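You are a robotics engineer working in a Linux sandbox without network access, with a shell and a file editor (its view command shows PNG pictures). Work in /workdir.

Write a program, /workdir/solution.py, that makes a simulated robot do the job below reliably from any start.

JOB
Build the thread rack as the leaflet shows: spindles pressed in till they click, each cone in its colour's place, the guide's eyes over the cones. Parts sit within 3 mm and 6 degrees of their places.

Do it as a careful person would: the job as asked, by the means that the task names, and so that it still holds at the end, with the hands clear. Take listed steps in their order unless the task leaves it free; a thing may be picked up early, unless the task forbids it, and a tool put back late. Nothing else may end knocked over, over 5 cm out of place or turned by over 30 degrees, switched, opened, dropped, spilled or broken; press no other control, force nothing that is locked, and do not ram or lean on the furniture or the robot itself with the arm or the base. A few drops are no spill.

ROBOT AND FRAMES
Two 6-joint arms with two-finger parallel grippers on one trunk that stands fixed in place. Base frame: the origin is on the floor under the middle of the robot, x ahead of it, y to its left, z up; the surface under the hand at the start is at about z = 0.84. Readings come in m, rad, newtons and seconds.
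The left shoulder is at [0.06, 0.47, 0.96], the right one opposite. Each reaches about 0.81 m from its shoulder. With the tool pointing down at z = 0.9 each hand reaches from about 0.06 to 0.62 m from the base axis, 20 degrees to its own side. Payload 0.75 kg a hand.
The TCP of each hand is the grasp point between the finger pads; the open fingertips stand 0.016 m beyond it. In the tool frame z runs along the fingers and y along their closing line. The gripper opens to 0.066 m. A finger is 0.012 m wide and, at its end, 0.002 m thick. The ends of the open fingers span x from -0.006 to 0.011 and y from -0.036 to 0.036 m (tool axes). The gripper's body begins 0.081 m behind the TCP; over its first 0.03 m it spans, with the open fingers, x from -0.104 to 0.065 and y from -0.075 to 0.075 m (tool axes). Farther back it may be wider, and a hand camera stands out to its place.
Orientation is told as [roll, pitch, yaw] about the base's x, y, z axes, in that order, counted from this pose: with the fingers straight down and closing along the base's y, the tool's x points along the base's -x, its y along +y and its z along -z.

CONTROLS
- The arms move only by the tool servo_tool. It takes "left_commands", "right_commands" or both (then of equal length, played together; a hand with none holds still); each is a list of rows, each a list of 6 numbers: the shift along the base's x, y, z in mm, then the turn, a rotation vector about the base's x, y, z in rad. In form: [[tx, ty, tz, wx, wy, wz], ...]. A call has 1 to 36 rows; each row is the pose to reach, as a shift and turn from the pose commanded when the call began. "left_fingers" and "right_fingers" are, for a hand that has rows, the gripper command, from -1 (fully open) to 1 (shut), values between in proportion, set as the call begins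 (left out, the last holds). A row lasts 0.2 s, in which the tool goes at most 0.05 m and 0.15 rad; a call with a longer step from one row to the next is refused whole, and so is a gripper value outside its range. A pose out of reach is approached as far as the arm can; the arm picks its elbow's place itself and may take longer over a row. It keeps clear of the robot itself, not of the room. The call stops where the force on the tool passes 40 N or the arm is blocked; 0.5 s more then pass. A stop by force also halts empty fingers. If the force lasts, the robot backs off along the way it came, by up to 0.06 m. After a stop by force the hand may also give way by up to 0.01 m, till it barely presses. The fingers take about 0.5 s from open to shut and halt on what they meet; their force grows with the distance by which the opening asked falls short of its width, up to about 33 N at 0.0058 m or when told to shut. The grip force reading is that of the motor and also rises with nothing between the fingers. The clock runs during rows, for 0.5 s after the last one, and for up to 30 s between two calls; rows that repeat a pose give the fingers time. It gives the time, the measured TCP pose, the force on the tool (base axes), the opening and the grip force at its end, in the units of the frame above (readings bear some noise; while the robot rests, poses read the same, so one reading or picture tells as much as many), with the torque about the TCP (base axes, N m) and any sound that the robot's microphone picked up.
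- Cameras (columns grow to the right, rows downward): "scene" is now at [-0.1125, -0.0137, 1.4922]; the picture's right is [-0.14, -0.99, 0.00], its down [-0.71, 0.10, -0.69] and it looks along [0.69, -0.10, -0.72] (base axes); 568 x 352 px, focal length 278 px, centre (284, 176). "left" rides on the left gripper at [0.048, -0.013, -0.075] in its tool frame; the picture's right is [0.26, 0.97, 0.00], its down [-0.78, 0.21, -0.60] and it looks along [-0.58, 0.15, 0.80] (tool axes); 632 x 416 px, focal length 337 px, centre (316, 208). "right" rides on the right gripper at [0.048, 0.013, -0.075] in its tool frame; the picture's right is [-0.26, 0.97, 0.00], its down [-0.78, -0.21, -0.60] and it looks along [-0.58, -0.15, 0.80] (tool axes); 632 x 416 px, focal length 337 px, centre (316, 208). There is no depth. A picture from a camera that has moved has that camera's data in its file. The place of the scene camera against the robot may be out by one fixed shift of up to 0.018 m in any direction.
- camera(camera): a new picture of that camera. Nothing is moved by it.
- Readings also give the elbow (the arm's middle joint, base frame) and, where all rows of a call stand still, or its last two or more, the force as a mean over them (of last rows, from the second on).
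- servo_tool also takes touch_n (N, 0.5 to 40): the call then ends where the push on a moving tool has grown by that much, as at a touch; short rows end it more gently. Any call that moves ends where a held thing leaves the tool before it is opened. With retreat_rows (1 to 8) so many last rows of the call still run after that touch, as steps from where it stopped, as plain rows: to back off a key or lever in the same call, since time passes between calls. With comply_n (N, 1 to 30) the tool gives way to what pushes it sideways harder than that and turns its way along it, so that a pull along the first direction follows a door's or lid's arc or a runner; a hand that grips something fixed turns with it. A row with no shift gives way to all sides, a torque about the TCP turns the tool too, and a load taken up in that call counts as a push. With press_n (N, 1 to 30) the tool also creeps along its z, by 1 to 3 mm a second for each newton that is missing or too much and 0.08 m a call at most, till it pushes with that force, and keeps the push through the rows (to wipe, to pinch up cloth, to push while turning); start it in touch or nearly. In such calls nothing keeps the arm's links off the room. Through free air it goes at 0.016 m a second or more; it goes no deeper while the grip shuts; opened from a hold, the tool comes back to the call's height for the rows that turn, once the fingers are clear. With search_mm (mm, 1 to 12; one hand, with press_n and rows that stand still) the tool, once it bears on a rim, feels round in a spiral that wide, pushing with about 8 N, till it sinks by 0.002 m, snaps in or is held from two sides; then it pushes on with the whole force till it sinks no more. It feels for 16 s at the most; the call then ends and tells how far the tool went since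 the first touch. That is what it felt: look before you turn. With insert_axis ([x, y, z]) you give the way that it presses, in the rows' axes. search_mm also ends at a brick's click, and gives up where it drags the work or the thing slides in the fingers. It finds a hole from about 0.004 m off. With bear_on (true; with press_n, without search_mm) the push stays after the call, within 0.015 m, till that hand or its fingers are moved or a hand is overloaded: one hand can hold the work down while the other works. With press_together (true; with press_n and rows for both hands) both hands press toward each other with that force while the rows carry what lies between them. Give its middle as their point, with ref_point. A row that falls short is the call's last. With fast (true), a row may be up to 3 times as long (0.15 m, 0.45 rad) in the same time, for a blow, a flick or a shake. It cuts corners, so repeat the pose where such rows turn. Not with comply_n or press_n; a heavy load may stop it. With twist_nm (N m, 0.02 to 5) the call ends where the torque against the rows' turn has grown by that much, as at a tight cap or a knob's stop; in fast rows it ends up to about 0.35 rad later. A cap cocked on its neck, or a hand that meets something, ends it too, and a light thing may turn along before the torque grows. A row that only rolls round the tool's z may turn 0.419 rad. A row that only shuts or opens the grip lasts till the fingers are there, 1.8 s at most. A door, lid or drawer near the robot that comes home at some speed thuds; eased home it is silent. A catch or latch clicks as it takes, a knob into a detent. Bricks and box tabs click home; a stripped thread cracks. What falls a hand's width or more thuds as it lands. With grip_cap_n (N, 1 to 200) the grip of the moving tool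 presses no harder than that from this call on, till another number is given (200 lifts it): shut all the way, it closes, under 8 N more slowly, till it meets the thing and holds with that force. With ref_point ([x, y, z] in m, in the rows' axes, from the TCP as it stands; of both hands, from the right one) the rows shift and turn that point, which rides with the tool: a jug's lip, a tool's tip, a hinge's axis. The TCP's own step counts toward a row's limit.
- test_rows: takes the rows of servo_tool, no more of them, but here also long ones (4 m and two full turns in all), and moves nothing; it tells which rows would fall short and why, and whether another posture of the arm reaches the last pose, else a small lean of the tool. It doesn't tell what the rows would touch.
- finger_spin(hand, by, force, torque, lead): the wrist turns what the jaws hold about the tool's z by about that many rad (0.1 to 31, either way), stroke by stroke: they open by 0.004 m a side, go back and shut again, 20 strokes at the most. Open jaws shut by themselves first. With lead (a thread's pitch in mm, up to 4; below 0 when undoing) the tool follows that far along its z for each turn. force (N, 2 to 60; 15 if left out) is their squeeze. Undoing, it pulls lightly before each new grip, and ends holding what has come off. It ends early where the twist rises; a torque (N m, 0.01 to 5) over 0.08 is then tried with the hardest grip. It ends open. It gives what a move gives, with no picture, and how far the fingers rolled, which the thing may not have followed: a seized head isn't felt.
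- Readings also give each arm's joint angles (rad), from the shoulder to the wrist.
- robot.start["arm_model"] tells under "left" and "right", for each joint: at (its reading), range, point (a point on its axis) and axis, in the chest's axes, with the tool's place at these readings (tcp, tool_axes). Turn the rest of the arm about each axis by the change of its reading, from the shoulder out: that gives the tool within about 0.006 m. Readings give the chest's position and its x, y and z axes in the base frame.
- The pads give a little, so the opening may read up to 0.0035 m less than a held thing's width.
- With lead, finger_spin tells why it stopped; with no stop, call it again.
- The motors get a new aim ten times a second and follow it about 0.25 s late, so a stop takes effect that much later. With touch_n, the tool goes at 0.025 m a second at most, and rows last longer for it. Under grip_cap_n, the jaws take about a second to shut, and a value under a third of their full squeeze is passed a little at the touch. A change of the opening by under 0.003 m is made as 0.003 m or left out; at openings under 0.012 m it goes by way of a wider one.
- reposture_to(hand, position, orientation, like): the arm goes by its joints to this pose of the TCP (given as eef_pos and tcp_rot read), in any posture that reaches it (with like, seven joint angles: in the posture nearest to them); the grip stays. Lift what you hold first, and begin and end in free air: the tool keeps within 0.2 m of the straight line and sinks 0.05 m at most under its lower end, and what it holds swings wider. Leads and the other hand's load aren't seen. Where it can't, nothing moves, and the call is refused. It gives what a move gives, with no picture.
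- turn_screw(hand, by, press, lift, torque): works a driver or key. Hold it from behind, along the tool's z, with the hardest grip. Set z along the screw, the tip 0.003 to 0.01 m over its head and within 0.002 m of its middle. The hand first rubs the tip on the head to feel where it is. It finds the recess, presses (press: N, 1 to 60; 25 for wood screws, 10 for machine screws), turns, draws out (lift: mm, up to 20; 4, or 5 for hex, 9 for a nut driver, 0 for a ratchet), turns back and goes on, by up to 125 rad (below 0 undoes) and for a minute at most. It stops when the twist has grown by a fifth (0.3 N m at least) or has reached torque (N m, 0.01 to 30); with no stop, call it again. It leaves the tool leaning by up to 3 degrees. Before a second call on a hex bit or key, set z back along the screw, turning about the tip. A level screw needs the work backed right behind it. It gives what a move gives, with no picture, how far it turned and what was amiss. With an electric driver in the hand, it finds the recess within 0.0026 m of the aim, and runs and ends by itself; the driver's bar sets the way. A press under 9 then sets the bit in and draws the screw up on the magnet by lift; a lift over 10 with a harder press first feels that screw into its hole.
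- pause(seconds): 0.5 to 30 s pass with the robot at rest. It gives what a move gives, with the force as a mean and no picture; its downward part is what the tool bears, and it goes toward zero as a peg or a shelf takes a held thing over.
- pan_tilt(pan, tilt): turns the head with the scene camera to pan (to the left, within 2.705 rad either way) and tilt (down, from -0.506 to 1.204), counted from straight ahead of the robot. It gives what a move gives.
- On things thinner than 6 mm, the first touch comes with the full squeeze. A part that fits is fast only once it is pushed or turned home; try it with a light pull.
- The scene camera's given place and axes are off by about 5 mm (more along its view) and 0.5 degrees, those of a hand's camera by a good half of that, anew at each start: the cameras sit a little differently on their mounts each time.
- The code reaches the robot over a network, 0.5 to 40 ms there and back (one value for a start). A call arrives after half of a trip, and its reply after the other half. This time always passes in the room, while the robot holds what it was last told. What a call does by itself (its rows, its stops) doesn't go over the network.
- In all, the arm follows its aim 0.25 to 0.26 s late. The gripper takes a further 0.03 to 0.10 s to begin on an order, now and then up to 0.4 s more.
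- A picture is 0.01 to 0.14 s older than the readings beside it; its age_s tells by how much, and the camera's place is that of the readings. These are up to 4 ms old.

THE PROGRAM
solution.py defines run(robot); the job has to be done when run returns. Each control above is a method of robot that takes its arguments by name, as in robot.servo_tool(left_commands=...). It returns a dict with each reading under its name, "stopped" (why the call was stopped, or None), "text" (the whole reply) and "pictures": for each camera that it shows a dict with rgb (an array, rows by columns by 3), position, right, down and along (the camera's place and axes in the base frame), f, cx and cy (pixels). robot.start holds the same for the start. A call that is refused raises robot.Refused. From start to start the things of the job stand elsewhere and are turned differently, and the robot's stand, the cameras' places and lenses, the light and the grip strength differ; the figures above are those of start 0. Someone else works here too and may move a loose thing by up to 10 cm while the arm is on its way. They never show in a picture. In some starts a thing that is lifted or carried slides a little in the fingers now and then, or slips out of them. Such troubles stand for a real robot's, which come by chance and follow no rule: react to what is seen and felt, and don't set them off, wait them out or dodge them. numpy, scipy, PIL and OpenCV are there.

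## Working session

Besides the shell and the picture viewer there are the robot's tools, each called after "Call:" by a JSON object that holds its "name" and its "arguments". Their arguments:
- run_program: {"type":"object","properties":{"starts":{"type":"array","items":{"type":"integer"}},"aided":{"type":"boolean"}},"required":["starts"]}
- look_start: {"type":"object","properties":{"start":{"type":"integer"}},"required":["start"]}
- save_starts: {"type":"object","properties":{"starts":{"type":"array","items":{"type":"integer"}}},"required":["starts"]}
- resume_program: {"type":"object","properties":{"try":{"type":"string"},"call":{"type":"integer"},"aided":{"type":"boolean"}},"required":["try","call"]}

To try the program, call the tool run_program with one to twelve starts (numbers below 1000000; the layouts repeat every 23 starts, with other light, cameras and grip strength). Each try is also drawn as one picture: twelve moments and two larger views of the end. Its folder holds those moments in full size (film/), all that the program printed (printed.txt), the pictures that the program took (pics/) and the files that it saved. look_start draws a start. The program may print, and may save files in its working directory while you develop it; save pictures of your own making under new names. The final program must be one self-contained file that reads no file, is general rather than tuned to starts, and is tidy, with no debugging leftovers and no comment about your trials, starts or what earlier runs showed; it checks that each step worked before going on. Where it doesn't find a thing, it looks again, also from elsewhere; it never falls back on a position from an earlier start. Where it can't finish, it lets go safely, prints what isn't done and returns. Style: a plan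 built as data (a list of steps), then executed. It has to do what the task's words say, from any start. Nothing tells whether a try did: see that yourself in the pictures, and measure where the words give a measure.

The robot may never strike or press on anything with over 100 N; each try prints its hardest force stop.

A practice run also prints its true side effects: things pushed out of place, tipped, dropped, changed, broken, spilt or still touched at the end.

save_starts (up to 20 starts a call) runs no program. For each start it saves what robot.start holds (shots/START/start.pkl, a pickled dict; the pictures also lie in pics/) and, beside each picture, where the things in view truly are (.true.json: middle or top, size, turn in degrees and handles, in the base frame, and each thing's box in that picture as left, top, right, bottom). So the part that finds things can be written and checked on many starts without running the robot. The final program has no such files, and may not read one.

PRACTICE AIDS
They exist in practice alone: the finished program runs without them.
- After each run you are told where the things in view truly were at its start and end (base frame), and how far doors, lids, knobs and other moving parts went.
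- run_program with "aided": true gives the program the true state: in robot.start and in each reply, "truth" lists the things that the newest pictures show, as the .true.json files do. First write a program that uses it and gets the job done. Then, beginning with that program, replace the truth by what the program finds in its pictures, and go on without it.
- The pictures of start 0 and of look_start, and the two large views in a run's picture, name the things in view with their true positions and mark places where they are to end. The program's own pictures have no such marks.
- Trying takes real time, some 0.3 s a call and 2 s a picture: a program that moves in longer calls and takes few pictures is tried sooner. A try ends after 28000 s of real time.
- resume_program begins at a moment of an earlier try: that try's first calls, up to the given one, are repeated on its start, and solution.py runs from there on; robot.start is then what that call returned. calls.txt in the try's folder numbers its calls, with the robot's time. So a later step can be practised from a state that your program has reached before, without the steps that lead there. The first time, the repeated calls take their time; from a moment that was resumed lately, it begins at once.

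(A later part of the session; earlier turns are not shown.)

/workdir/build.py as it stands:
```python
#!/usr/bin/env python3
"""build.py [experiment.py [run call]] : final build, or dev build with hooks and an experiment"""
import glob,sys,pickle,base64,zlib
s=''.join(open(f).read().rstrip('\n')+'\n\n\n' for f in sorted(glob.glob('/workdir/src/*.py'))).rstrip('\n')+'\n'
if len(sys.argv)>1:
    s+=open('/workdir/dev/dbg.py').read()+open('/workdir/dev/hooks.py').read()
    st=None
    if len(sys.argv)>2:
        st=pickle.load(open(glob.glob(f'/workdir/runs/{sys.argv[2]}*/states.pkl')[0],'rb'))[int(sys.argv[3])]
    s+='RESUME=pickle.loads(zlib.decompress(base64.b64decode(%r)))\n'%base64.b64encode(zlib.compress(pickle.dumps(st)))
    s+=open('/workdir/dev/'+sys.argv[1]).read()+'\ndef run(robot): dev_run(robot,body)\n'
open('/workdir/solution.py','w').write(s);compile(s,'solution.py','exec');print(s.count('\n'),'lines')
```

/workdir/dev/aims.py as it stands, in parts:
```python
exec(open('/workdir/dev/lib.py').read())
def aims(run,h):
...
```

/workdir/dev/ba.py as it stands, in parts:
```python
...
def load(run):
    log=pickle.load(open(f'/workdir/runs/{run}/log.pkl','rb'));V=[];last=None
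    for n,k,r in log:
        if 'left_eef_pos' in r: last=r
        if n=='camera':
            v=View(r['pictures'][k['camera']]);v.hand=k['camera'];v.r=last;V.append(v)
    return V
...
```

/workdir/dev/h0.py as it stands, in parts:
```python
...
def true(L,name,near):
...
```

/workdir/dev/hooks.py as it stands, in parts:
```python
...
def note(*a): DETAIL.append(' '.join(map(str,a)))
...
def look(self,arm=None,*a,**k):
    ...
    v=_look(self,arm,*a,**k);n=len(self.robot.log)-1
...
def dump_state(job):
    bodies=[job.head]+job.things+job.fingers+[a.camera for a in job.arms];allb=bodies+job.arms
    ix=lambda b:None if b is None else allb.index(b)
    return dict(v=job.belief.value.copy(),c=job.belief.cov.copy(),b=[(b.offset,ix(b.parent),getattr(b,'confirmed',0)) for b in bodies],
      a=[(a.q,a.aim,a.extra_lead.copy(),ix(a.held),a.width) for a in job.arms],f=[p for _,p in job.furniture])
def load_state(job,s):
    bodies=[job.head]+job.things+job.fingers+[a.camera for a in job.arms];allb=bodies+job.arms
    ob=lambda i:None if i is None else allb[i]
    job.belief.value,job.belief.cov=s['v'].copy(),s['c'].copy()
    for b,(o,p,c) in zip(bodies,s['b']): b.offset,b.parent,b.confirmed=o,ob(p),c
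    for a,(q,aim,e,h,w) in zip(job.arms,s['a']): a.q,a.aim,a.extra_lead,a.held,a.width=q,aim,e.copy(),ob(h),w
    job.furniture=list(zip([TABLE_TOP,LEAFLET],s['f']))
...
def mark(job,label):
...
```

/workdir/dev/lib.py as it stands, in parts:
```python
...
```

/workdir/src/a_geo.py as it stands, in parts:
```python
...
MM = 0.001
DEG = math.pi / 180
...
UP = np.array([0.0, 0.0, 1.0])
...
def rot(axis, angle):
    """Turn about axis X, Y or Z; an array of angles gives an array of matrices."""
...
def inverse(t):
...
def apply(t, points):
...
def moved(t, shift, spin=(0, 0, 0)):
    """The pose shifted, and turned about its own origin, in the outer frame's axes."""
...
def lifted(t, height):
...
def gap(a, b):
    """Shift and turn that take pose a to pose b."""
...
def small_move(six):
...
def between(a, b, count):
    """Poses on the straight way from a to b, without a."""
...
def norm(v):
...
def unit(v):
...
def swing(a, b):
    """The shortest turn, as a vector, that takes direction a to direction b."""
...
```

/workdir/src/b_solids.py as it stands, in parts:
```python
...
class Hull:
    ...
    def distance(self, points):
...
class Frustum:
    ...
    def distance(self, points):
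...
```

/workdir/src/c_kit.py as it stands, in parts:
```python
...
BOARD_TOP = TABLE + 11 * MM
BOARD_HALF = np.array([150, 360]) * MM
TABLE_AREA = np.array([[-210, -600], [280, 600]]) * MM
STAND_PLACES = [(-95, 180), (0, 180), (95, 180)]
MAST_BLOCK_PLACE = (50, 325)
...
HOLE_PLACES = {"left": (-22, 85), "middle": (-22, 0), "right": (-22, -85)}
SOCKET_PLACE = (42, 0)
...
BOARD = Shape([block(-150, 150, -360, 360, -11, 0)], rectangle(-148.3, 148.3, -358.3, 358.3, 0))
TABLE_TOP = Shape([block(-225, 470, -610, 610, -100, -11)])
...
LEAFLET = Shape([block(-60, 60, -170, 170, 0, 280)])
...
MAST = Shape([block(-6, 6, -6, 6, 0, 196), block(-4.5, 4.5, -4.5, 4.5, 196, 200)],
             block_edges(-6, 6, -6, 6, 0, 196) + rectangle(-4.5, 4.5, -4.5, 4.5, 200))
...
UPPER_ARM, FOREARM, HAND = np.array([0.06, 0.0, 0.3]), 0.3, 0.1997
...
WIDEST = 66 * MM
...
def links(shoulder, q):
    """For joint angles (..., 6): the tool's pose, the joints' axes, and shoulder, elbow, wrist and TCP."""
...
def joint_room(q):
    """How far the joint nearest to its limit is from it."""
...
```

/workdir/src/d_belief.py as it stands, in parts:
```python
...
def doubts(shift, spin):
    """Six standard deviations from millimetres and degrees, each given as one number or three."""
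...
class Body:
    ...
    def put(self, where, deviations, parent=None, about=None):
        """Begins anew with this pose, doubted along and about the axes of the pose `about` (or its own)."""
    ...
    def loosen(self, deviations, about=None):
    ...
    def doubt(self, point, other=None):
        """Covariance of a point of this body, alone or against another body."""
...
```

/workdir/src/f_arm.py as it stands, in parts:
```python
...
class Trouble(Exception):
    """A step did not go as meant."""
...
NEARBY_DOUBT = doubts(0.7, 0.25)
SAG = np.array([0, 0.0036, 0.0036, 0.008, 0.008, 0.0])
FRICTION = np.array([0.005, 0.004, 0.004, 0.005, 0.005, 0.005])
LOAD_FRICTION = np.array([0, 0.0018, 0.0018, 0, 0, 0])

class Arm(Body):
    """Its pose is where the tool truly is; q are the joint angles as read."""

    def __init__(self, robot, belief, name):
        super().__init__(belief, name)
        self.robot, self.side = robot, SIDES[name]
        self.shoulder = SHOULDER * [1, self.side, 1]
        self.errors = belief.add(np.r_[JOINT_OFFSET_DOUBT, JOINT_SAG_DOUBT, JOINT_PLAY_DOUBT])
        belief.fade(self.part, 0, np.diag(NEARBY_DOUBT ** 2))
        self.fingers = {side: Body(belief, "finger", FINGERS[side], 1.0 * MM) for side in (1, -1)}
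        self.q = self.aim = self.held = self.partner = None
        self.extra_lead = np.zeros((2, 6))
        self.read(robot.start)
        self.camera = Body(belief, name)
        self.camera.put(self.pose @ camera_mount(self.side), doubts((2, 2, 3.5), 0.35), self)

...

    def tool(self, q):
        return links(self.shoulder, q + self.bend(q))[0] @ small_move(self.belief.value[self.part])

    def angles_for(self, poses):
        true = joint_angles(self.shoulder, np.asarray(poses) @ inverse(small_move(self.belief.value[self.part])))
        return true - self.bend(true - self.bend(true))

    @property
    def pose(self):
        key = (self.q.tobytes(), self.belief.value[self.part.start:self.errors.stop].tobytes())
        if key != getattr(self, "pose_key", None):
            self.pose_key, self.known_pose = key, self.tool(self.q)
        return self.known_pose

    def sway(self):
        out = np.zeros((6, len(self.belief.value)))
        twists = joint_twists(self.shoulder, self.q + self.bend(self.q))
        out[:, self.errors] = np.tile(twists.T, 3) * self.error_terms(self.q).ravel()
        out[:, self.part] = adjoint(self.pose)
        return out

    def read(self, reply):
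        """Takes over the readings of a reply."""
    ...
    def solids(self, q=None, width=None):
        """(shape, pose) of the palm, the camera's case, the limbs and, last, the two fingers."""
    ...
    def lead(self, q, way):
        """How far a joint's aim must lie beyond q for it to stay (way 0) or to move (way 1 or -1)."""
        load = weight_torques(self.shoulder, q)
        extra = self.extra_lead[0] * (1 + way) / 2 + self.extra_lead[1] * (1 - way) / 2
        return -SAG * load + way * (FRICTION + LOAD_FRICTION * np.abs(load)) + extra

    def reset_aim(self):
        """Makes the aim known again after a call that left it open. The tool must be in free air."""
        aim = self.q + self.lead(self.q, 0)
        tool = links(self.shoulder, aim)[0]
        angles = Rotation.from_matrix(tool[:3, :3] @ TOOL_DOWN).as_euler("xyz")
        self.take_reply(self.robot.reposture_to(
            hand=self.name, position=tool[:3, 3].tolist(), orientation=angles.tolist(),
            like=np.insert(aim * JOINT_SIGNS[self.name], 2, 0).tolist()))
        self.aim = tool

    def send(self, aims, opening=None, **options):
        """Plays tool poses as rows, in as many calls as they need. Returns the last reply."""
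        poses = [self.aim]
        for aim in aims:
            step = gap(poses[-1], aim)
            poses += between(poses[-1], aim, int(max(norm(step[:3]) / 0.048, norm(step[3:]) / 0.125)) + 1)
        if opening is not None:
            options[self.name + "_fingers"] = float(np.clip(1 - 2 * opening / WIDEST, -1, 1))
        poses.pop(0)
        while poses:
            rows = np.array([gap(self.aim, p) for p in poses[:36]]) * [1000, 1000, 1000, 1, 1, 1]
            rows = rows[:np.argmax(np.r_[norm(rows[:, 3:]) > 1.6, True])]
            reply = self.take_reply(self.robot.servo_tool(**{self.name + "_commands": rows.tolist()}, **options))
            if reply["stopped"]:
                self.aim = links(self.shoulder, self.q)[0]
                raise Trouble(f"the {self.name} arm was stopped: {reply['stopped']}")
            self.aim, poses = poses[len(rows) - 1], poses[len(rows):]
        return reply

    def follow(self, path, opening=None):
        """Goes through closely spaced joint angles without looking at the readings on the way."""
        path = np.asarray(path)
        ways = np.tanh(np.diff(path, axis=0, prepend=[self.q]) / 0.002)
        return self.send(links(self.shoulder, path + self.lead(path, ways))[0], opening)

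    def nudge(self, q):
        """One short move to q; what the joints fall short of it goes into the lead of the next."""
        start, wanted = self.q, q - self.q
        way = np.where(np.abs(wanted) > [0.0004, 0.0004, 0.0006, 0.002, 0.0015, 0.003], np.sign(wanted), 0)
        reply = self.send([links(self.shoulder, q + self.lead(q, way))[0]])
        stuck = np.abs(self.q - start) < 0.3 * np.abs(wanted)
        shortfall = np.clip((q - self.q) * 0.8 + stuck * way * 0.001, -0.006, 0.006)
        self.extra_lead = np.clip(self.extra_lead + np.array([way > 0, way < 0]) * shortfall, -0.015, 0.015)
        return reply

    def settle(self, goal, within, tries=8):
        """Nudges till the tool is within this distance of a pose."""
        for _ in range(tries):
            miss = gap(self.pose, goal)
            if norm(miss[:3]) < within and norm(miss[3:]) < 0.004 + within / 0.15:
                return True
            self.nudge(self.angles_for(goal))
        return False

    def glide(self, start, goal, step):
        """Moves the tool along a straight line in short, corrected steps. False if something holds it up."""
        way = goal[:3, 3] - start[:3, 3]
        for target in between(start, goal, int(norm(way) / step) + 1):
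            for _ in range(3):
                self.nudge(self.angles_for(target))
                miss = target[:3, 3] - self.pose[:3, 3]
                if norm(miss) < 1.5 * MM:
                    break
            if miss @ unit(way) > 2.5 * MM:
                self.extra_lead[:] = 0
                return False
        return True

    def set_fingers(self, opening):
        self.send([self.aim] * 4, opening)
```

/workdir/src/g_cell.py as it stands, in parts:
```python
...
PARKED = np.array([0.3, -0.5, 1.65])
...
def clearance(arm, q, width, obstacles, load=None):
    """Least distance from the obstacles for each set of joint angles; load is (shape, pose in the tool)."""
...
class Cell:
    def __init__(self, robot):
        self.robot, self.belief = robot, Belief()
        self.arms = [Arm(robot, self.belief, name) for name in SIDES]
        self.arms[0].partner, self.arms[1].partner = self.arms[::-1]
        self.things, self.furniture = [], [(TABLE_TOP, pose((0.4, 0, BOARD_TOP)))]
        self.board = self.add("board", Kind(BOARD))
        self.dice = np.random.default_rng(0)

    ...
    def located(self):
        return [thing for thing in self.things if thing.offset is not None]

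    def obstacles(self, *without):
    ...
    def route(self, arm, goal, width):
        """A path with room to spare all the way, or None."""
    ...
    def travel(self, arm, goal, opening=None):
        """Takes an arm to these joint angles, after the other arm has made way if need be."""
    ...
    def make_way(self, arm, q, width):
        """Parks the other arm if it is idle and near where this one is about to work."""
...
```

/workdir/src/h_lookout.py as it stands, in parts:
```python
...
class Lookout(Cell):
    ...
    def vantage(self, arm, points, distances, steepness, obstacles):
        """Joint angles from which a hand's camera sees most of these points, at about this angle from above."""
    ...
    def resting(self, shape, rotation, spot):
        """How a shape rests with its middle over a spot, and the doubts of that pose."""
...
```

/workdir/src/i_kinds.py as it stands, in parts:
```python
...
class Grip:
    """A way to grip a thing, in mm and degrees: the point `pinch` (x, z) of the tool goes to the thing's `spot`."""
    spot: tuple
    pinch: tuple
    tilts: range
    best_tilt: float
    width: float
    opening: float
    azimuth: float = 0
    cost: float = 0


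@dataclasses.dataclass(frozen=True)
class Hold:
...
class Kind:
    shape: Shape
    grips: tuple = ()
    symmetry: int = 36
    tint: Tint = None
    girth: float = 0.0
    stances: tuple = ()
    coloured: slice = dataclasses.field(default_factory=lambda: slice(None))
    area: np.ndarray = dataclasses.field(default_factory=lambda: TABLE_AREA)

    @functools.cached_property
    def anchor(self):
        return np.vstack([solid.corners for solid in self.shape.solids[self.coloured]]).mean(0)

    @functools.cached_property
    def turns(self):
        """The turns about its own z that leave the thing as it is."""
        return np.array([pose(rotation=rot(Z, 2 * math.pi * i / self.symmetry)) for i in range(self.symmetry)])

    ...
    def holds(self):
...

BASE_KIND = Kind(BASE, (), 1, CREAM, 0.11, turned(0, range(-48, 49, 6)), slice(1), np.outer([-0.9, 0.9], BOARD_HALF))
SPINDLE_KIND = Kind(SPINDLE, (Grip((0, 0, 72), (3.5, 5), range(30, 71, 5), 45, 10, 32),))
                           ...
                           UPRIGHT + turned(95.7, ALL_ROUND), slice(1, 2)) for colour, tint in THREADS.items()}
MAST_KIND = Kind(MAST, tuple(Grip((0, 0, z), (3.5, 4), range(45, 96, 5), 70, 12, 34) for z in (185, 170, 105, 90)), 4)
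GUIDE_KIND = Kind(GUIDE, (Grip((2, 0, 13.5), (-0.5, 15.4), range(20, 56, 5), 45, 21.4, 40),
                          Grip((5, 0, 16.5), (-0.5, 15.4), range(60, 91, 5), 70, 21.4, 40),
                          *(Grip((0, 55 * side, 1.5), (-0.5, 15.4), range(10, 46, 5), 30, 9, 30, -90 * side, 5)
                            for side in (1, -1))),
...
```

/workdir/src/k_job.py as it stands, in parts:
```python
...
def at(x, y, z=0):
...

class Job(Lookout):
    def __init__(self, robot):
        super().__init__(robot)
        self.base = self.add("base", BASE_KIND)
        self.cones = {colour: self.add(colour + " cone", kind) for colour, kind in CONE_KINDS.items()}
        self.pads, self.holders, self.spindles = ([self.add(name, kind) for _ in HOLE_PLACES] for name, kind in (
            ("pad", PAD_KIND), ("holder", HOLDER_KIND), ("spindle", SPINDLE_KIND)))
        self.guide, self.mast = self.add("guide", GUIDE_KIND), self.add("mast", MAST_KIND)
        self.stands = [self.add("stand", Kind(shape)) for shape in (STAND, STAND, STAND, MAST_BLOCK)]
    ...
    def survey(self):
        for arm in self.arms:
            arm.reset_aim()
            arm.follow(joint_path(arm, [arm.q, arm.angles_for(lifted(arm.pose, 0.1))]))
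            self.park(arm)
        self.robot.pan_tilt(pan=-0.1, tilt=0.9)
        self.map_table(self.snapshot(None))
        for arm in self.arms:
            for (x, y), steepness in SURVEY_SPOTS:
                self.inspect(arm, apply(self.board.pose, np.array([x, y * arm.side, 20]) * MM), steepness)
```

View /workdir/v/m.jpg

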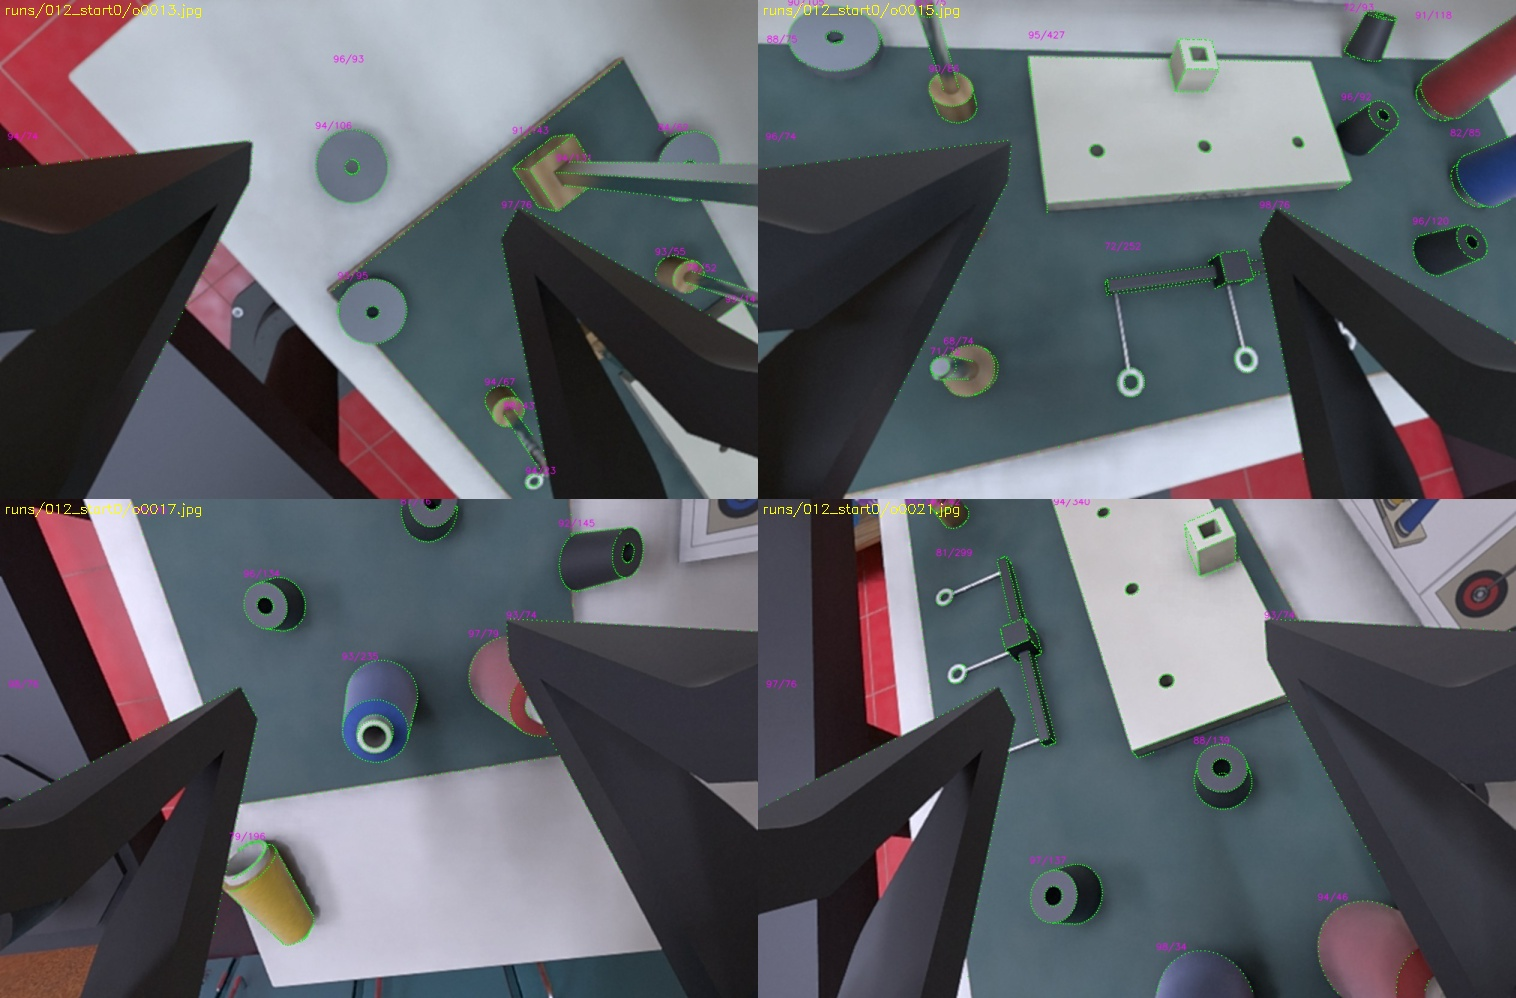

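```bash
cd /workdir; python3 - <<'E'
import re
p='src/f_arm.py';s=open(p).read()
s=s.replace("SAG = np.array([0, 0.0036, 0.0036, 0.008, 0.008, 0.0])","SAG = np.array([0, 0.0036, 0.0033, 0.018, 0.014, 0.0])")
s=s.replace("""        self.q = self.aim = self.held = self.partner = None
        self.extra_lead = np.zeros((2, 6))
""","""        self.q = self.planned = self.aim = self.held = self.partner = None
        self.trim = np.zeros(3)
""")
s=s.replace("""        extra = self.extra_lead[0] * (1 + way) / 2 + self.extra_lead[1] * (1 - way) / 2
        return -SAG * load + way * (FRICTION + LOAD_FRICTION * np.abs(load)) + extra
""","""        return -SAG * load + way * (FRICTION + LOAD_FRICTION * np.abs(load))
""")
s=s.replace("        self.aim = tool\n","        self.aim, self.planned = tool, self.q\n")
s=s.replace("                self.aim = links(self.shoulder, self.q)[0]\n","                self.aim, self.planned = links(self.shoulder, self.q)[0], self.q\n")
i=s.index("    def follow(self");
s=s[:i]+'''    def follow(self, path, opening=None):
        """Goes through closely spaced joint angles without looking at the readings on the way."""
        ways = np.tanh(np.diff(path, axis=0, prepend=[self.q]) / 0.002)
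        self.send(links(self.shoulder, path + self.lead(path, ways))[0], opening)
        self.planned, self.trim = path[-1], np.zeros(3)

    def slide(self, goal, opening=None):
        """Moves the tool along a straight line, slowly, in one go."""
        start = self.tool(self.planned)
        count = int(norm(gap(start, goal) * [1, 1, 1, 0.15, 0.15, 0.15]) / (8 * MM)) + 1
        self.follow(self.reachable(between(start, goal, count)), opening)

    def reachable(self, poses):
        q = self.angles_for(poses)
        if joint_room(q).min() < -0.04:
            raise Trouble(f"the {self.name} arm does not reach")
        return q

    def step(self, goal):
        """One short move that also takes out what the last one missed. The waist would stick on a
        small turn and then jump, so the wrist makes up for it."""
        plan, aim = self.reachable(goal), moved(goal, self.trim)
        q, way = self.angles_for(aim), np.tanh((plan - self.planned) / 0.001)
        off = q[0] - self.q[0]
        way[0] = 0.6 * np.sign(off) * (abs(off) > 0.006)
        if not way[0]:
            sideways = np.cross(UP, apply(aim, [0, 0, -HAND]) - self.shoulder)
            q = self.angles_for(moved(aim, 0, np.cross(aim[:3, Z], sideways) * off / HAND))
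        self.send([links(self.shoulder, q + self.lead(q, way))[0]])
        self.planned, miss = plan, goal[:3, 3] - self.pose[:3, 3]
        if not way[0]:
            self.trim = np.clip(self.trim + 0.5 * miss, -5 * MM, 5 * MM)
        return miss

    def glide(self, goal, stride):
        """Moves the tool along a straight line in corrected steps. False if something holds it up."""
        start = self.tool(self.planned)
        way = goal[:3, 3] - start[:3, 3]
        return all(self.step(target) @ unit(way) < HELD_UP
                   for target in between(start, goal, int(norm(way) / stride) + 1))

    def set_fingers(self, opening, **options):
        self.send([self.aim] * 4, opening, **options)
'''
s=s.replace("\n\n\nclass Arm(Body)","\nHELD_UP = 5.5 * MM\n\n\nclass Arm(Body)")
open(p,'w').write(s)

p='src/d_belief.py';s=open(p).read()
s=s.replace('''    @property
    def middle(self):''','''    @property
    def known(self):
        return self.offset is not None and (self.parent is None or self.parent.known)

    @property
    def middle(self):''')
open(p,'w').write(s)
p='src/f_arm.py';s=open(p).read()
s=s.replace('''    """Its pose is where the tool truly is; q are the joint angles as read."""
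''','''    """Its pose is where the tool truly is; q are the joint angles as read."""
    known = True
''')
open(p,'w').write(s)
p='src/g_cell.py';s=open(p).read()
s=s.replace("if thing.offset is not None]","if thing.known]")
open(p,'w').write(s)
p='dev/hooks.py';s=open(p).read()
s=s.replace("a.extra_lead.copy()","a.planned").replace("a.q,a.aim,a.extra_lead,a.held,a.width=q,aim,e.copy(),ob(h),w","a.q,a.aim,a.planned,a.held,a.width=q,aim,e,ob(h),w")
open(p,'w').write(s)
E
cat > src/j_planner.py <<'E'
# ---------------------------------------------------------------------------
# Choosing arms and grips that take a thing from where it is to its seat
# ---------------------------------------------------------------------------
STANDOFF = 55 * MM
HOVER = 20 * MM
DETOUR_COST = 5.0


def backed(tool, distance=STANDOFF):
    return tool @ pose((0, 0, -distance))


@dataclasses.dataclass(frozen=True)
class Seat:
    """A thing's place in the axes of its host, and how far it slides down into it."""
    host: Thing
    offset: np.ndarray
    depth: float

    @property
    def pose(self):
        return self.host.pose @ self.offset


class Station:
    """A pose at which an arm grips or lets go of a thing, and what each hold costs there.
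    The fingers may come close to the ground, but keep away from the other obstacles."""

    def __init__(self, arm, kind, holds, where, rise, ground, others):
        self.arm, self.holds, self.where, self.others, self.known = arm, holds, where, others, {}
        self.ground = ground + [(kind.shape, where)]
        self.tools = tools = where @ kind.turns @ np.array([hold.pose for hold in holds])[:, None]
        self.q = q = arm.angles_for([tools, backed(tools, STANDOFF / 2.5), backed(tools), pose(UP * rise) @ tools])
        room, sweep = joint_room(q).min(0), np.abs(q - q[0]).max((0, -1))
        self.costs = (6 * np.maximum(0.3 - room, 0) + 4 * np.abs(tools[..., Z, Y]) + sweep
                      + 0.25 * np.abs(q[0, ..., 3]) + 0.1 * np.abs(q[0, ..., 5]))
        self.costs[(room < 0.04) | (sweep > 1.1)] = np.inf
        self.bounds = self.costs.min(1)

    def best(self, index):
        """Cost and tool pose of the best way round to use a hold."""
        if index not in self.known:
            usable = np.argsort(self.costs[index])[:max(1, np.isfinite(self.costs[index]).sum())]
            q, opening = self.q[:, index, usable], self.holds[index].grip.opening * MM
            low = clearance(self.arm, q[:3].reshape(-1, 6), opening, self.ground).reshape(3, -1).min(0)
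            room = clearance(self.arm, q.reshape(-1, 6), opening, self.others).reshape(4, -1).min(0)
            costs = self.costs[index, usable] + 200 * np.maximum(15 * MM - room, 0) + 500 * np.maximum(1 * MM - low, 0)
            costs[(low < -1 * MM) | (room < 2 * MM)] = np.inf
            self.known[index] = costs.min(), self.tools[index, usable[costs.argmin()]]
        return self.known[index]


@dataclasses.dataclass
class Leg:
    """One arm carries a thing from one station to the next."""
    cost: float
    source: Station
    target: Station
    index: int

    @property
    def arm(self):
        return self.source.arm

    @property
    def hold(self):
        return self.source.holds[self.index]


def cheapest_leg(source, target, allowed=lambda hold: True):
    own = np.array([hold.cost if allowed(hold) else np.inf for hold in source.holds])
    bounds, best = own + source.bounds + target.bounds, Leg(np.inf, source, target, 0)
    for index in np.argsort(bounds):
        if bounds[index] >= best.cost:
            break
        cost = own[index] + source.best(index)[0]
        if cost < best.cost and cost + target.best(index)[0] < best.cost:
            best = Leg(cost + target.best(index)[0], source, target, index)
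    return best


def cost_of(legs):
    return sum(leg.cost for leg in legs) + DETOUR_COST * (len(legs) - 1)


class Planner(Lookout):
    def station(self, arm, thing, where, rise, holds=None, extra=()):
        floors = [other for other in self.located if other.kind.floor]
        ground = self.furniture[:1] + [(floor.shape, floor.pose) for floor in floors]
        others = self.obstacles(thing, *floors)[1:] + list(extra)
        return Station(arm, thing.kind, holds or thing.kind.holds, where, rise, ground, others)

    def free_spots(self, thing):
        """Upright poses on the mat with room round them, those best in reach of both arms first."""
        grid = itertools.product(np.arange(-0.11, 0.12, 0.02), np.arange(-0.3, 0.31, 0.02), [0])
        spots = apply(self.board.pose, list(grid))
        room = np.min([other.shape.distance(apply(inverse(other.pose), spots + UP * height))
                       for other in self.located if other not in (thing, self.board)
                       for height in (3 * MM, 15 * MM)], axis=0) - thing.shape.corners[:, X].max()
        reach = np.max([norm(spots[:, :2] - arm.shoulder[:2]) for arm in self.arms], axis=0)
        order = np.argsort(reach + 3 * np.maximum(30 * MM - room, 0))
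        return [pose(spots[i]) for i in order if room[i] > 10 * MM]

    def relays(self, thing, sources, targets):
        """Ways on which the thing is set down and gripped anew."""
        for spot in self.free_spots(thing)[:12:2]:
            middles = [self.station(arm, thing, spot, HOVER) for arm in self.arms]
            yield [min(map(cheapest_leg, sources, middles), key=lambda leg: leg.cost),
                   min(map(cheapest_leg, middles, targets), key=lambda leg: leg.cost)]

    def handovers(self, thing, sources, targets):
        """Ways on which one hand passes the thing to the other in the air."""
        for x, y, yaw in itertools.product((0.36, 0.44), (-0.06, 0.06), (-45, 0, 45)):
            meeting = pose((x, y, 1.03 - thing.shape.height / 4), rot(Z, yaw * DEG))
            for source, target in zip(sources, targets[::-1]):
                giver = source.arm
                first = cheapest_leg(source, self.station(giver, thing, meeting, 0), lambda hold: hold.grip.gives)
                if first.cost < np.inf:
                    q = giver.angles_for(first.target.best(first.index)[1])
                    taken = self.station(target.arm, thing, meeting, 0, extra=giver.solids(q, first.hold.grip.opening * MM))
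                    yield [first, cheapest_leg(taken, target, lambda hold: hold.grip.mounts)]

    def plan_legs(self, thing, seat):
        """The cheapest way to take a thing to its seat."""
        giver = thing.parent if thing.parent in self.arms else None
        arms = [giver.partner] if giver else self.arms
        rise = 0 if giver else HOVER + (thing.parent.shape.height if thing.parent else 10 * MM)
        sources = [self.station(arm, thing, thing.pose, rise, extra=giver.solids() if giver else ()) for arm in arms]
        targets = [self.station(arm, thing, seat.pose, seat.depth + HOVER) for arm in arms]
        ways = [[cheapest_leg(source, target, lambda hold: hold.grip.mounts)] for source, target in zip(sources, targets)]
        if not giver and min(map(cost_of, ways)) > DETOUR_COST + 2:
            in_the_air = any(grip.gives for grip in thing.kind.grips)
            ways += (self.handovers if in_the_air else self.relays)(thing, sources, targets)
        return min(ways, key=cost_of)
E
python3 - <<'E'
p='/workdir/src/i_kinds.py';s=open(p).read()
s=s.replace("""    azimuth: float = 0
    cost: float = 0
""","""    azimuth: float = 0
    cost: float = 0
    gives: bool = False
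    mounts: bool = True
""")
s=s.replace("""    area: np.ndarray = dataclasses.field(default_factory=lambda: TABLE_AREA)
""","""    area: np.ndarray = dataclasses.field(default_factory=lambda: TABLE_AREA)
    floor: bool = False
""")
s=s.replace("slice(1), np.outer([-0.9, 0.9], BOARD_HALF))","slice(1), np.outer([-0.9, 0.9], BOARD_HALF),\n                 floor=True)")
s=s.replace("MAST_KIND = Kind(MAST, tuple(Grip((0, 0, z), (3.5, 4), range(45, 96, 5), 70, 12, 34) for z in (185, 170, 105, 90)), 4)",
"MAST_KIND = Kind(MAST, tuple(Grip((0, 0, z), (3.5, 4), range(45, 96, 5), 70, 12, 34, gives=z < 150, mounts=z > 150)\n                             for z in (185, 170, 105, 90)), 4)")
s=s.replace("-90 * side, 5)","-90 * side, 0, True, False)")
open(p,'w').write(s)
p='/workdir/src/g_cell.py';s=open(p).read()
s=s.replace('Kind(BOARD))','Kind(BOARD, floor=True))')
open(p,'w').write(s)
E
ls shots; python3 -c "
import json;print(json.load(open('/workdir/shots/7/pics/000_scene.true.json'))['things'])"; cat dev/t1.py
```

```text
0
1
10
11
12
13
14
15
16
17
18
19
2
20
21
22
3
4
5
6
7
8
9
[{'name': 'cone pad', 'centre': [0.393, 0.264, 0.855], 'size': [0.056, 0.056, 0.009], 'yaw': 87.0, 'tilt': 0, 'foot_top_z': [0.851, 0.86], 'box': [171, 221, 192, 238]}, {'name': 'cone holder', 'centre': [0.449, -0.176, 0.869], 'size': [0.038, 0.038, 0.036], 'yaw': 168.0, 'tilt': 0, 'foot_top_z': [0.851, 0.887], 'box': [321, 196, 333, 212]}, {'name': 'cone pad', 'centre': [0.595, 0.219, 0.855], 'size': [0.056, 0.056, 0.009], 'yaw': -161.0, 'tilt': 0, 'foot_top_z': [0.851, 0.86], 'box': [200, 175, 215, 188]}, {'name': 'cone holder', 'centre': [0.506, -0.211, 0.869], 'size': [0.038, 0.038, 0.036], 'yaw': -4.0, 'tilt': 0, 'foot_top_z': [0.851, 0.887], 'box': [328, 183, 340, 198]}, {'name': 'cone pad', 'centre':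 [0.483, 0.314, 0.855], 'size': [0.056, 0.056, 0.009], 'yaw': -4.0, 'tilt': 0, 'foot_top_z': [0.851, 0.86], 'box': [162, 200, 181, 214]}, {'name': 'cone holder', 'centre': [0.655, -0.225, 0.869], 'size': [0.038, 0.038, 0.036], 'yaw': -21.0, 'tilt': 0, 'foot_top_z': [0.851, 0.887]}, {'name': 'cone of thread', 'centre': [0.605, -0.32, 0.904], 'size': [0.055, 0.055, 0.106], 'yaw': -90.0, 'tilt': 0, 'foot_top_z': [0.851, 0.957], 'box': [357, 150, 367, 177]}, {'name': 'cone of thread', 'centre': [0.401, -0.327, 0.904], 'size': [0.055, 0.055, 0.106], 'yaw': -25.0, 'tilt': 0, 'foot_top_z': [0.851, 0.957], 'box': [370, 189, 393, 223]}, {'name': 'cone of thread', 'centre': [0.51, -0.32, 0.904], 'size': [0.055, 0.055, 0.106], 'yaw': -90.0, 'tilt': 0, 'foot_top_z': [0.851, 0.957], 'box': [358, 165, 378, 197]}, {'name': 'square mast', 'centre': [0.56, 0.285, 0.951], 'size': [0.012, 0.012, 0.2], 'yaw': -90.0, 'tilt': 0, 'foot_top_z': [0.851, 1.051], 'box': [173, 160, 186, 185]}, {'name': 'thread guide', 'centre': [0.424, -0.04, 0.862], 'size': [0.188, 0.084, 0.022], 'yaw': -90.0, 'tilt': 0, 'foot_top_z': [0.851, 0.873], 'box': [254, 201, 317, 228]}, {'name': 'spindle', 'centre': [0.415, 0.14, 0.896], 'size': [0.01, 0.01, 0.09], 'yaw': -90.0, 'tilt': 0, 'foot_top_z': [0.851, 0.941], 'box': [219, 200, 226, 219]}, {'name': 'spindle', 'centre': [0.51, 0.14, 0.896], 'size': [0.01, 0.01, 0.09], 'yaw': -90.0, 'tilt': 0, 'foot_top_z': [0.851, 0.941], 'box': [222, 178, 229, 196]}, {'name': 'spindle', 'centre': [0.605, 0.14, 0.896], 'size': [0.01, 0.01, 0.09], 'yaw': -90.0, 'tilt': 0, 'foot_top_z': [0.851, 0.941], 'box': [225, 159, 231, 176]}, {'name': 'thread kit board', 'centre': [0.51, -0.04, 0.86], 'size': [0.72, 0.3, 0.041], 'yaw': -90.0, 'tilt': 0, 'foot_top_z': [0.84, 0.881], 'box': [160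, 163, 407, 243]}, {'name': 'thread rack base', 'centre': [0.575, -0.04, 0.873], 'size': [0.25, 0.12, 0.044], 'yaw': -90.0, 'tilt': 0, 'foot_top_z': [0.851, 0.895], 'box': [244, 163, 320, 197]}]
exec(open('lib.py').read())
class R: pass
ims=[]
for s in map(int,sys.argv[1:]):
    r=R();r.start=st=pickle.load(open(f'../shots/{s}/start.pkl','rb'));r.camera=lambda camera:st
    truth=json.load(open(glob.glob(f'../shots/{s}/pics/*scene.true.json')[0]))['things']
    j=Job(r);t0=time.time();v=j.snapshot(None)
    tg=j.try_guess;log=[]
    def spy(view,thing,*a):
        o=tg(view,thing,*a);log.append('%s:%.2f'%(thing.name[:3],o[0]));return o
    j.try_guess=spy
    try: j.map_table(v)
    except Trouble as e: print(s,e);continue
    print(s,'%.1fs'%(time.time()-t0),' '.join(log) if os.environ.get('V') else '',end='')
    print('   ',' '.join('%s%s'%(t.name[:3],'?' if t.offset is None else truth_error(t,truth)[0].round().astype(int)) for t in j.things if t.name not in('stand','board','spindle') and (t.offset is None or truth_error(t,truth))))
    ims.append(overlay(j,v,3))
sheet(ims,'../v/a.png',2,.55)
```

```bash
cd /workdir; git init -q 2>/dev/null; printf 'runs\nshots\npics\nv\nstart0\n' > .gitignore; mv src/k_job.py src/l_job.py; cat > src/k_handler.py <<'E'
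# ---------------------------------------------------------------------------
# Picking things up and putting them in place
# ---------------------------------------------------------------------------
GRIPPED_DOUBT = doubts((2, 0.5, 2), (1.5, 3, 1.5))
CREEP_DOUBT = doubts((0.4, 0.1, 0.4), (0.2, 0.6, 0.2))
NUDGED_DOUBT = doubts((1.5, 1.5, 0.2), (0.3, 0.3, 1))


class Handler(Planner):
    def pick(self, thing, leg):
        """Grips a thing and takes it up. Returns the tool's pose in the thing's axes, or None if it has moved."""
        arm, grip, planned, middle = leg.arm, leg.hold.grip, thing.pose, thing.middle
        hold, opening = inverse(planned) @ leg.source.best(leg.index)[1], grip.opening * MM
        ends = arm.angles_for([backed(planned @ hold), planned @ hold])
        self.make_way(arm, ends, opening)
        self.travel(arm, ends[0], opening)
        if thing.parent is None:
            thing.loosen(NUDGED_DOUBT, pose(middle))
        self.look(arm)
        if not thing.known or norm(thing.middle - middle) > 12 * MM:
            return None
        arm.slide(backed(thing.pose @ hold, 18 * MM))
        self.look(arm)
        if not (thing.known and arm.glide(thing.pose @ hold, 6 * MM)):
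            arm.slide(backed(planned @ hold))
            return None
        arm.set_fingers(0)
        if not -8 < arm.width / MM - grip.width < 4:
            arm.set_fingers(opening)
            arm.slide(backed(planned @ hold))
            raise Trouble(f"the fingers did not close on the {thing.name}")
        giver = thing.parent if thing.parent in self.arms else None
        miss = gap(np.eye(4), inverse(arm.pose) @ thing.pose @ hold) * [1, 0, 1, 0, 1, 0]
        thing.put(arm.pose @ small_move(miss) @ inverse(hold), GRIPPED_DOUBT, arm, arm.pose)
        arm.held, arm.grip = thing, grip
        if giver:
            self.let_go(giver)
        else:
            start = arm.tool(arm.planned)
            arm.glide(lifted(start, leg.source.rise - HOVER), 10 * MM)
            arm.slide(lifted(start, leg.source.rise))
        return hold

    def let_go(self, arm):
        """Opens the fingers and draws them away."""
        arm.set_fingers(arm.grip.opening * MM)
        arm.held = None
        arm.slide(backed(arm.tool(arm.planned)))

    def watch(self, arm, points, poses):
        """Brings the other hand's camera to where it sees these points while the arm works at these poses."""
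        observer = arm.partner
        busy = [solid for q in arm.angles_for(poses) for solid in arm.solids(q)]
        q = self.vantage(observer, points, (0.17, 0.21, 0.26, 0.32), 62 * DEG, self.obstacles() + busy)
        path = None if q is None else self.route(observer, q, WIDEST)
        if path is not None:
            observer.follow(path, WIDEST)
        return observer if path is not None else None

    def check(self, arm, *eyes):
        """Looks at the thing in a hand."""
        arm.held.loosen(CREEP_DOUBT, arm.pose)
        for eye in eyes:
            self.look(eye)

    def enter(self, arm, seat):
        """Lines the thing in a hand up over its seat and lets it in a little way. Returns the watching arm."""
        thing = arm.held

        def tool(height):
            return lifted(seat.pose @ inverse(thing.pose) @ arm.pose, seat.depth + height)

        poses = [tool(HOVER), tool(-seat.depth), backed(tool(-seat.depth))]
        self.make_way(arm, arm.angles_for(poses), WIDEST)
        self.travel(arm, arm.angles_for(poses[0]))
        mouth = lifted(seat.pose, seat.depth)[:3, 3]
        observer = self.watch(arm, mouth + np.outer([2, 10, 20, 35], UP) * MM, poses)
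        self.check(arm, arm, observer)
        for _ in range(4):
            arm.glide(tool(9 * MM), 4 * MM)
            self.check(arm, observer)
            arm.glide(tool(2.5 * MM), 2.5 * MM)
            if norm(gap(arm.pose, tool(0))[:2]) < 1.4 * MM:
                if arm.glide(tool(-8 * MM), 2.7 * MM):
                    return observer
            arm.glide(tool(15 * MM), 6 * MM)
            self.check(arm, arm)
        raise Trouble(f"the {thing.name} does not go in")
E
python3 - <<'E'
p='/workdir/src/j_planner.py';s=open(p).read()
s=s.replace("self.arm, self.holds, self.where, self.others, self.known = arm, holds, where, others, {}","self.arm, self.holds, self.where, self.rise, self.others, self.known = arm, holds, where, rise, others, {}")
open(p,'w').write(s)
p='/workdir/src/f_arm.py';s=open(p).read()
s=s.replace("self.aim = self.held = self.partner","self.aim = self.held = self.grip = self.partner")
open(p,'w').write(s)
p='/workdir/src/l_job.py';s=open(p).read()
s=s.replace("class Job(Lookout)","class Job(Handler)").replace("arm.angles_for(lifted(arm.pose, 0.1))","arm.q + [0, -0.25, 0, 0, 0, 0]")
open(p,'w').write(s)
E
cat > dev/tw.py <<'E'
exec(open('/workdir/dev/lib.py').read())
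class R: pass
def true_world(s):
    r=R();r.start=st=pickle.load(open(f'/workdir/shots/{s}/start.pkl','rb'));T={}
    for f in glob.glob(f'/workdir/shots/{s}/pics/*.true.json'):
        for x in json.load(open(f))['things']: T[x['name'],tuple(x['centre'])]=x
    by=lambda n:[x for x in T.values() if x['name']==n]
    j=Job(r);b=by('thread kit board')[0]['centre'];j.board.put(pose((b[0],b[1],BOARD_TOP)),doubts(0,0))
    for stand,part,place in zip(j.stands,j.spindles+[j.mast],STAND_PLACES+[MAST_BLOCK_PLACE]):
        stand.put(j.board.pose@at(*place),doubts(0,0),j.board);part.put(stand.pose,doubts(0,0),stand)
    j.furniture=[(TABLE_TOP,j.board.pose),(LEAFLET,j.board.pose@at(315,-17,-11))]
    j.base.put(j.board.pose@at(65,0),doubts(0,0))
    g=by('thread guide')[0];R_=rot(Z,(g['yaw']+90)*DEG);j.guide.put(pose(np.r_[g['centre'][:2],BOARD_TOP]+R_@[.031,0,0],R_),doubts(0,0))
    for ts,n in((j.pads,'cone pad'),(j.holders,'cone holder'),(list(j.cones.values()),'cone of thread')):
        xs=by(n)
        if len(xs)<3: print('missing',n,s)
        for t,x in zip(ts,xs):
            R_=rot(Z,(x['yaw']+float(os.environ.get('YAW',0)))*DEG)@rot(Y,x['tilt']*DEG) if x['tilt']>45 else np.eye(3)
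            t.put(j.resting(t.shape,R_,np.array(x['centre']))[0],doubts(0,0))
    for a in j.arms: a.q=np.r_[PARKED*[a.side,1,1],0,1,0]
    return j
E
cat > dev/t3.py <<'E'
exec(open('/workdir/dev/tw.py').read())
def show(l):
    h=l.hold;t=l.source.best(l.index)[1];u=l.target.best(l.index)[1]
    return '%s%d/%d(%.1f)'%(l.arm.name[0].upper(),math.acos(-h.pose[2,2])/DEG+.5,h.grip.spot[2],l.cost)+('*' if h.pose[2,0]<-.01 else '')
for s in map(int,sys.argv[1:]):
    j=true_world(s);out=[];t0=time.time();on={}
    steps=[('spi',j.spindles,p) for p in('right','middle','left')]+[('pad',j.pads,p) for p in('right','middle','left')]+[('hol',j.holders,p) for p in('left','middle','right')]+[(c[:3],[j.cones[c]],p) for c,p in zip(j.cones,HOLE_PLACES)]+[('mast',[j.mast],0),('guide',[j.guide],0)]
    done=[]
    for n,ts,p in steps:
        seat={'spi':lambda:Seat(j.base,at(*HOLE_PLACES[p],4),.014),'pad':lambda:Seat(on[p],at(0,0,14),.076),'hol':lambda:Seat(on[p],at(0,0,23),.067),
          'mast':lambda:Seat(j.base,at(*SOCKET_PLACE,18),.026),'guide':lambda:Seat(j.mast,at(0,0,184),.016)}.get(n,lambda:Seat(on[p],at(0,0,23),.067))()
        ways=[(j.plan_legs(t,seat),t) for t in ts if t not in done and t.known]
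        if not ways: continue
        legs,t=min(ways,key=lambda w:cost_of(w[0]));done.append(t)
        out.append(n+':'+'+'.join(map(show,legs)))
        t.put(seat.pose,doubts(0,0),seat.host)
        if n=='spi': on[p]=t
    print(s,'%.0fs'%(time.time()-t0),' '.join(out),flush=True)
E
cd dev; export OMP_NUM_THREADS=1; (python3 t3.py 0 1 2 > /tmp/a.txt 2>&1 & python3 t3.py 3 4 12 13 > /tmp/b.txt 2>&1; wait); cat /tmp/a.txt /tmp/b.txt
```

```text
0 16s spi:R45/72(0.9) spi:R45/72(1.0) spi:L45/72(1.0) pad:L25/5(0.8)+R35/5(2.4) pad:L10/5(0.8)+R35/5(2.9) pad:L30/5(3.5) hol:R36/21(1.4) hol:R18/21(1.7) hol:R36/21(3.5) red:R50/62(1.1) yel:R65/62(3.8) blu:R50/62(1.0) mast:L70/90(1.1)+R70/170(1.2) guide:R50/13(1.5)
1 15s spi:R45/72(1.0) spi:L45/72(1.0) spi:L45/72(0.9) pad:L5/5(1.7)+R30/5(2.7) pad:L45/5(2.6) pad:L35/5(1.5) hol:R48/21(2.0) hol:R30/21(1.3) hol:R30/21(1.3) red:R50/62(1.1) yel:R50/62(1.0) blu:R50/62(1.0) mast:L70/90(1.1)+R70/185(1.2) guide:L20/13(inf)
2 9s spi:R45/72(0.9) spi:R45/72(1.0) spi:L50/72(1.6) pad:R35/5(3.0) pad:R35/5(3.7) pad:L45/5(3.4) hol:R36/21(1.4) hol:R30/21(1.3) hol:R18/21(1.6) red:R45/62(1.2) yel:R50/62(1.0) blu:R50/62(1.0) mast:L70/90(1.1)+R70/185(1.3) guide:R50/13(1.6)
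Traceback (most recent call last):
  File "/workdir/dev/t3.py", line 6, in <module>
    j=true_world(s);out=[];t0=time.time();on={}
  File "<string>", line 8, in true_world
IndexError: list index out of range
```

```bash
cd /workdir; sed -i "s/g=by('thread guide')\[0\];/g=(by('thread guide')+[dict(yaw=-90,centre=[b[0]-.086,b[1]])])[0];/" dev/tw.py
cat >> dev/hooks.py <<'E'
_step=Arm.step
def step(self,goal):
    m=_step(self,goal);note('      step %s z %.1f miss'%(self.name[0],goal[2,3]*1000),m*1000,'F',self.force,'w %.1f'%(self.width*1000));return m
Arm.step=step
def rel(job,t,seat):
    g=gap(seat,t.pose);return 'rel %s tilt %s sd %s'%(g[:3]*1000,swing(seat[:3,2],t.pose[:3,2])/DEG,np.sqrt(np.diag(t.doubt(t.pose[:3,3],job.base)))*1000)
def truths(job,name):
    return [(x['centre'],x['tilt'],x['foot_top_z']) for x in job.robot.truth.get('now',[]) if x['name']==name]
E
cat > dev/x3.py <<'E'
def body(robot):
    j=Job(robot);j.survey();mark(j,'surveyed')
    seat=Seat(j.base,at(*HOLE_PLACES['right'],4),.014);t=j.spindles[0]
    leg=j.plan_legs(t,seat)[0];hold=j.pick(t,leg);arm=leg.arm
    mark(j,'picked');print('w',arm.width,arm.squeeze)
    seat=Seat(j.base,inverse(j.base.pose)@leg.target.best(leg.index)[1]@inverse(hold),.014)
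    ob=j.enter(arm,seat);mark(j,'entered');j.check(arm,ob);print(rel(j,t,seat.pose),truths(j,'spindle'),truths(j,'thread rack base'))
E
./build.py x3.py
```

```text
1690 lines
```

Call:
{"name": "run_program", "arguments": {"starts": [0], "aided": true}}

```text
start 0: the program ran to its end; ended at 99 s after 54 calls; force stops 0; side effects: ts pin1 is still touched; picture: runs/018_start0/film.png
truly, at the start (base frame, m): cone pad middle [0.33, 0.235, 0.855], turned 109.0 degrees; cone holder middle [0.515, -0.251, 0.869], turned -86.0 degrees; cone pad middle [0.39, 0.335, 0.844], turned -67.0 degrees; cone holder middle [0.397, -0.29, 0.869], turned -49.0 degrees; cone pad middle [0.606, 0.165, 0.855], turned 38.0 degrees; cone holder middle [0.622, -0.303, 0.865], turned 106.0 degrees; cone of thread middle [0.555, -0.37, 0.904], turned -90.0 degrees; cone of thread middle [0.321, -0.546, 0.863], turned -173.0 degrees; cone of thread middle [0.46, -0.37, 0.904], turned -90.0 degrees; square mast middle [0.51, 0.235, 0.951], turned -90.0 degrees; thread guide middle [0.374, -0.09, 0.862], turned -90.0 degrees; spindle middle [0.365, 0.09, 0.896], turned -90.0 degrees; spindle middle [0.46, 0.09, 0.896], turned -90.0 degrees; spindle middle [0.555, 0.09, 0.896], turned -90.0 degrees; thread kit board middle [0.46, -0.09, 0.86], turned -90.0 degrees; thread rack base middle [0.525, -0.09, 0.873], turned -90.0 degrees
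truly, at the end (base frame, m): cone pad middle [0.33, 0.235, 0.855], turned 109.0 degrees; cone holder middle [0.515, -0.251, 0.869], turned -86.0 degrees; cone pad middle [0.39, 0.335, 0.844], turned -67.0 degrees; cone holder middle [0.397, -0.29, 0.869], turned -49.0 degrees; cone pad middle [0.606, 0.165, 0.855], turned 38.0 degrees; cone holder middle [0.622, -0.303, 0.865], turned 106.0 degrees; cone of thread middle [0.555, -0.37, 0.904], turned -90.0 degrees; cone of thread middle [0.321, -0.546, 0.863], turned -173.0 degrees; cone of thread middle [0.46, -0.37, 0.904], turned -90.0 degrees; square mast middle [0.51, 0.235, 0.951], turned -90.0 degrees; thread guide middle [0.374, -0.09, 0.862], turned -90.0 degrees; spindle middle [0.503, -0.175, 0.906], turned -142.0 degrees; spindle middle [0.46, 0.09, 0.896], turned -90.0 degrees; spindle middle [0.555, 0.09, 0.896], turned -90.0 degrees; thread rack base middle [0.525, -0.09, 0.873], turned -90.0 degrees; thread kit board middle [0.46, -0.09, 0.86], turned -90.0 degrees
w 0.0086 32.8
rel [ 0.3 -0.   6.9] tilt [-0.4 -0.1 -0. ] sd [1.6 0.6 0.9] [([0.503, -0.175, 0.906], 1, [0.861, 0.951]), ([0.46, 0.09, 0.896], 0, [0.851, 0.941]), ([0.555, 0.09, 0.896], 0, [0.851, 0.941])] [([0.525, -0.09, 0.873], 0, [0.851, 0.895])]
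calls 55 pics 13 t 98.6 real 99
```

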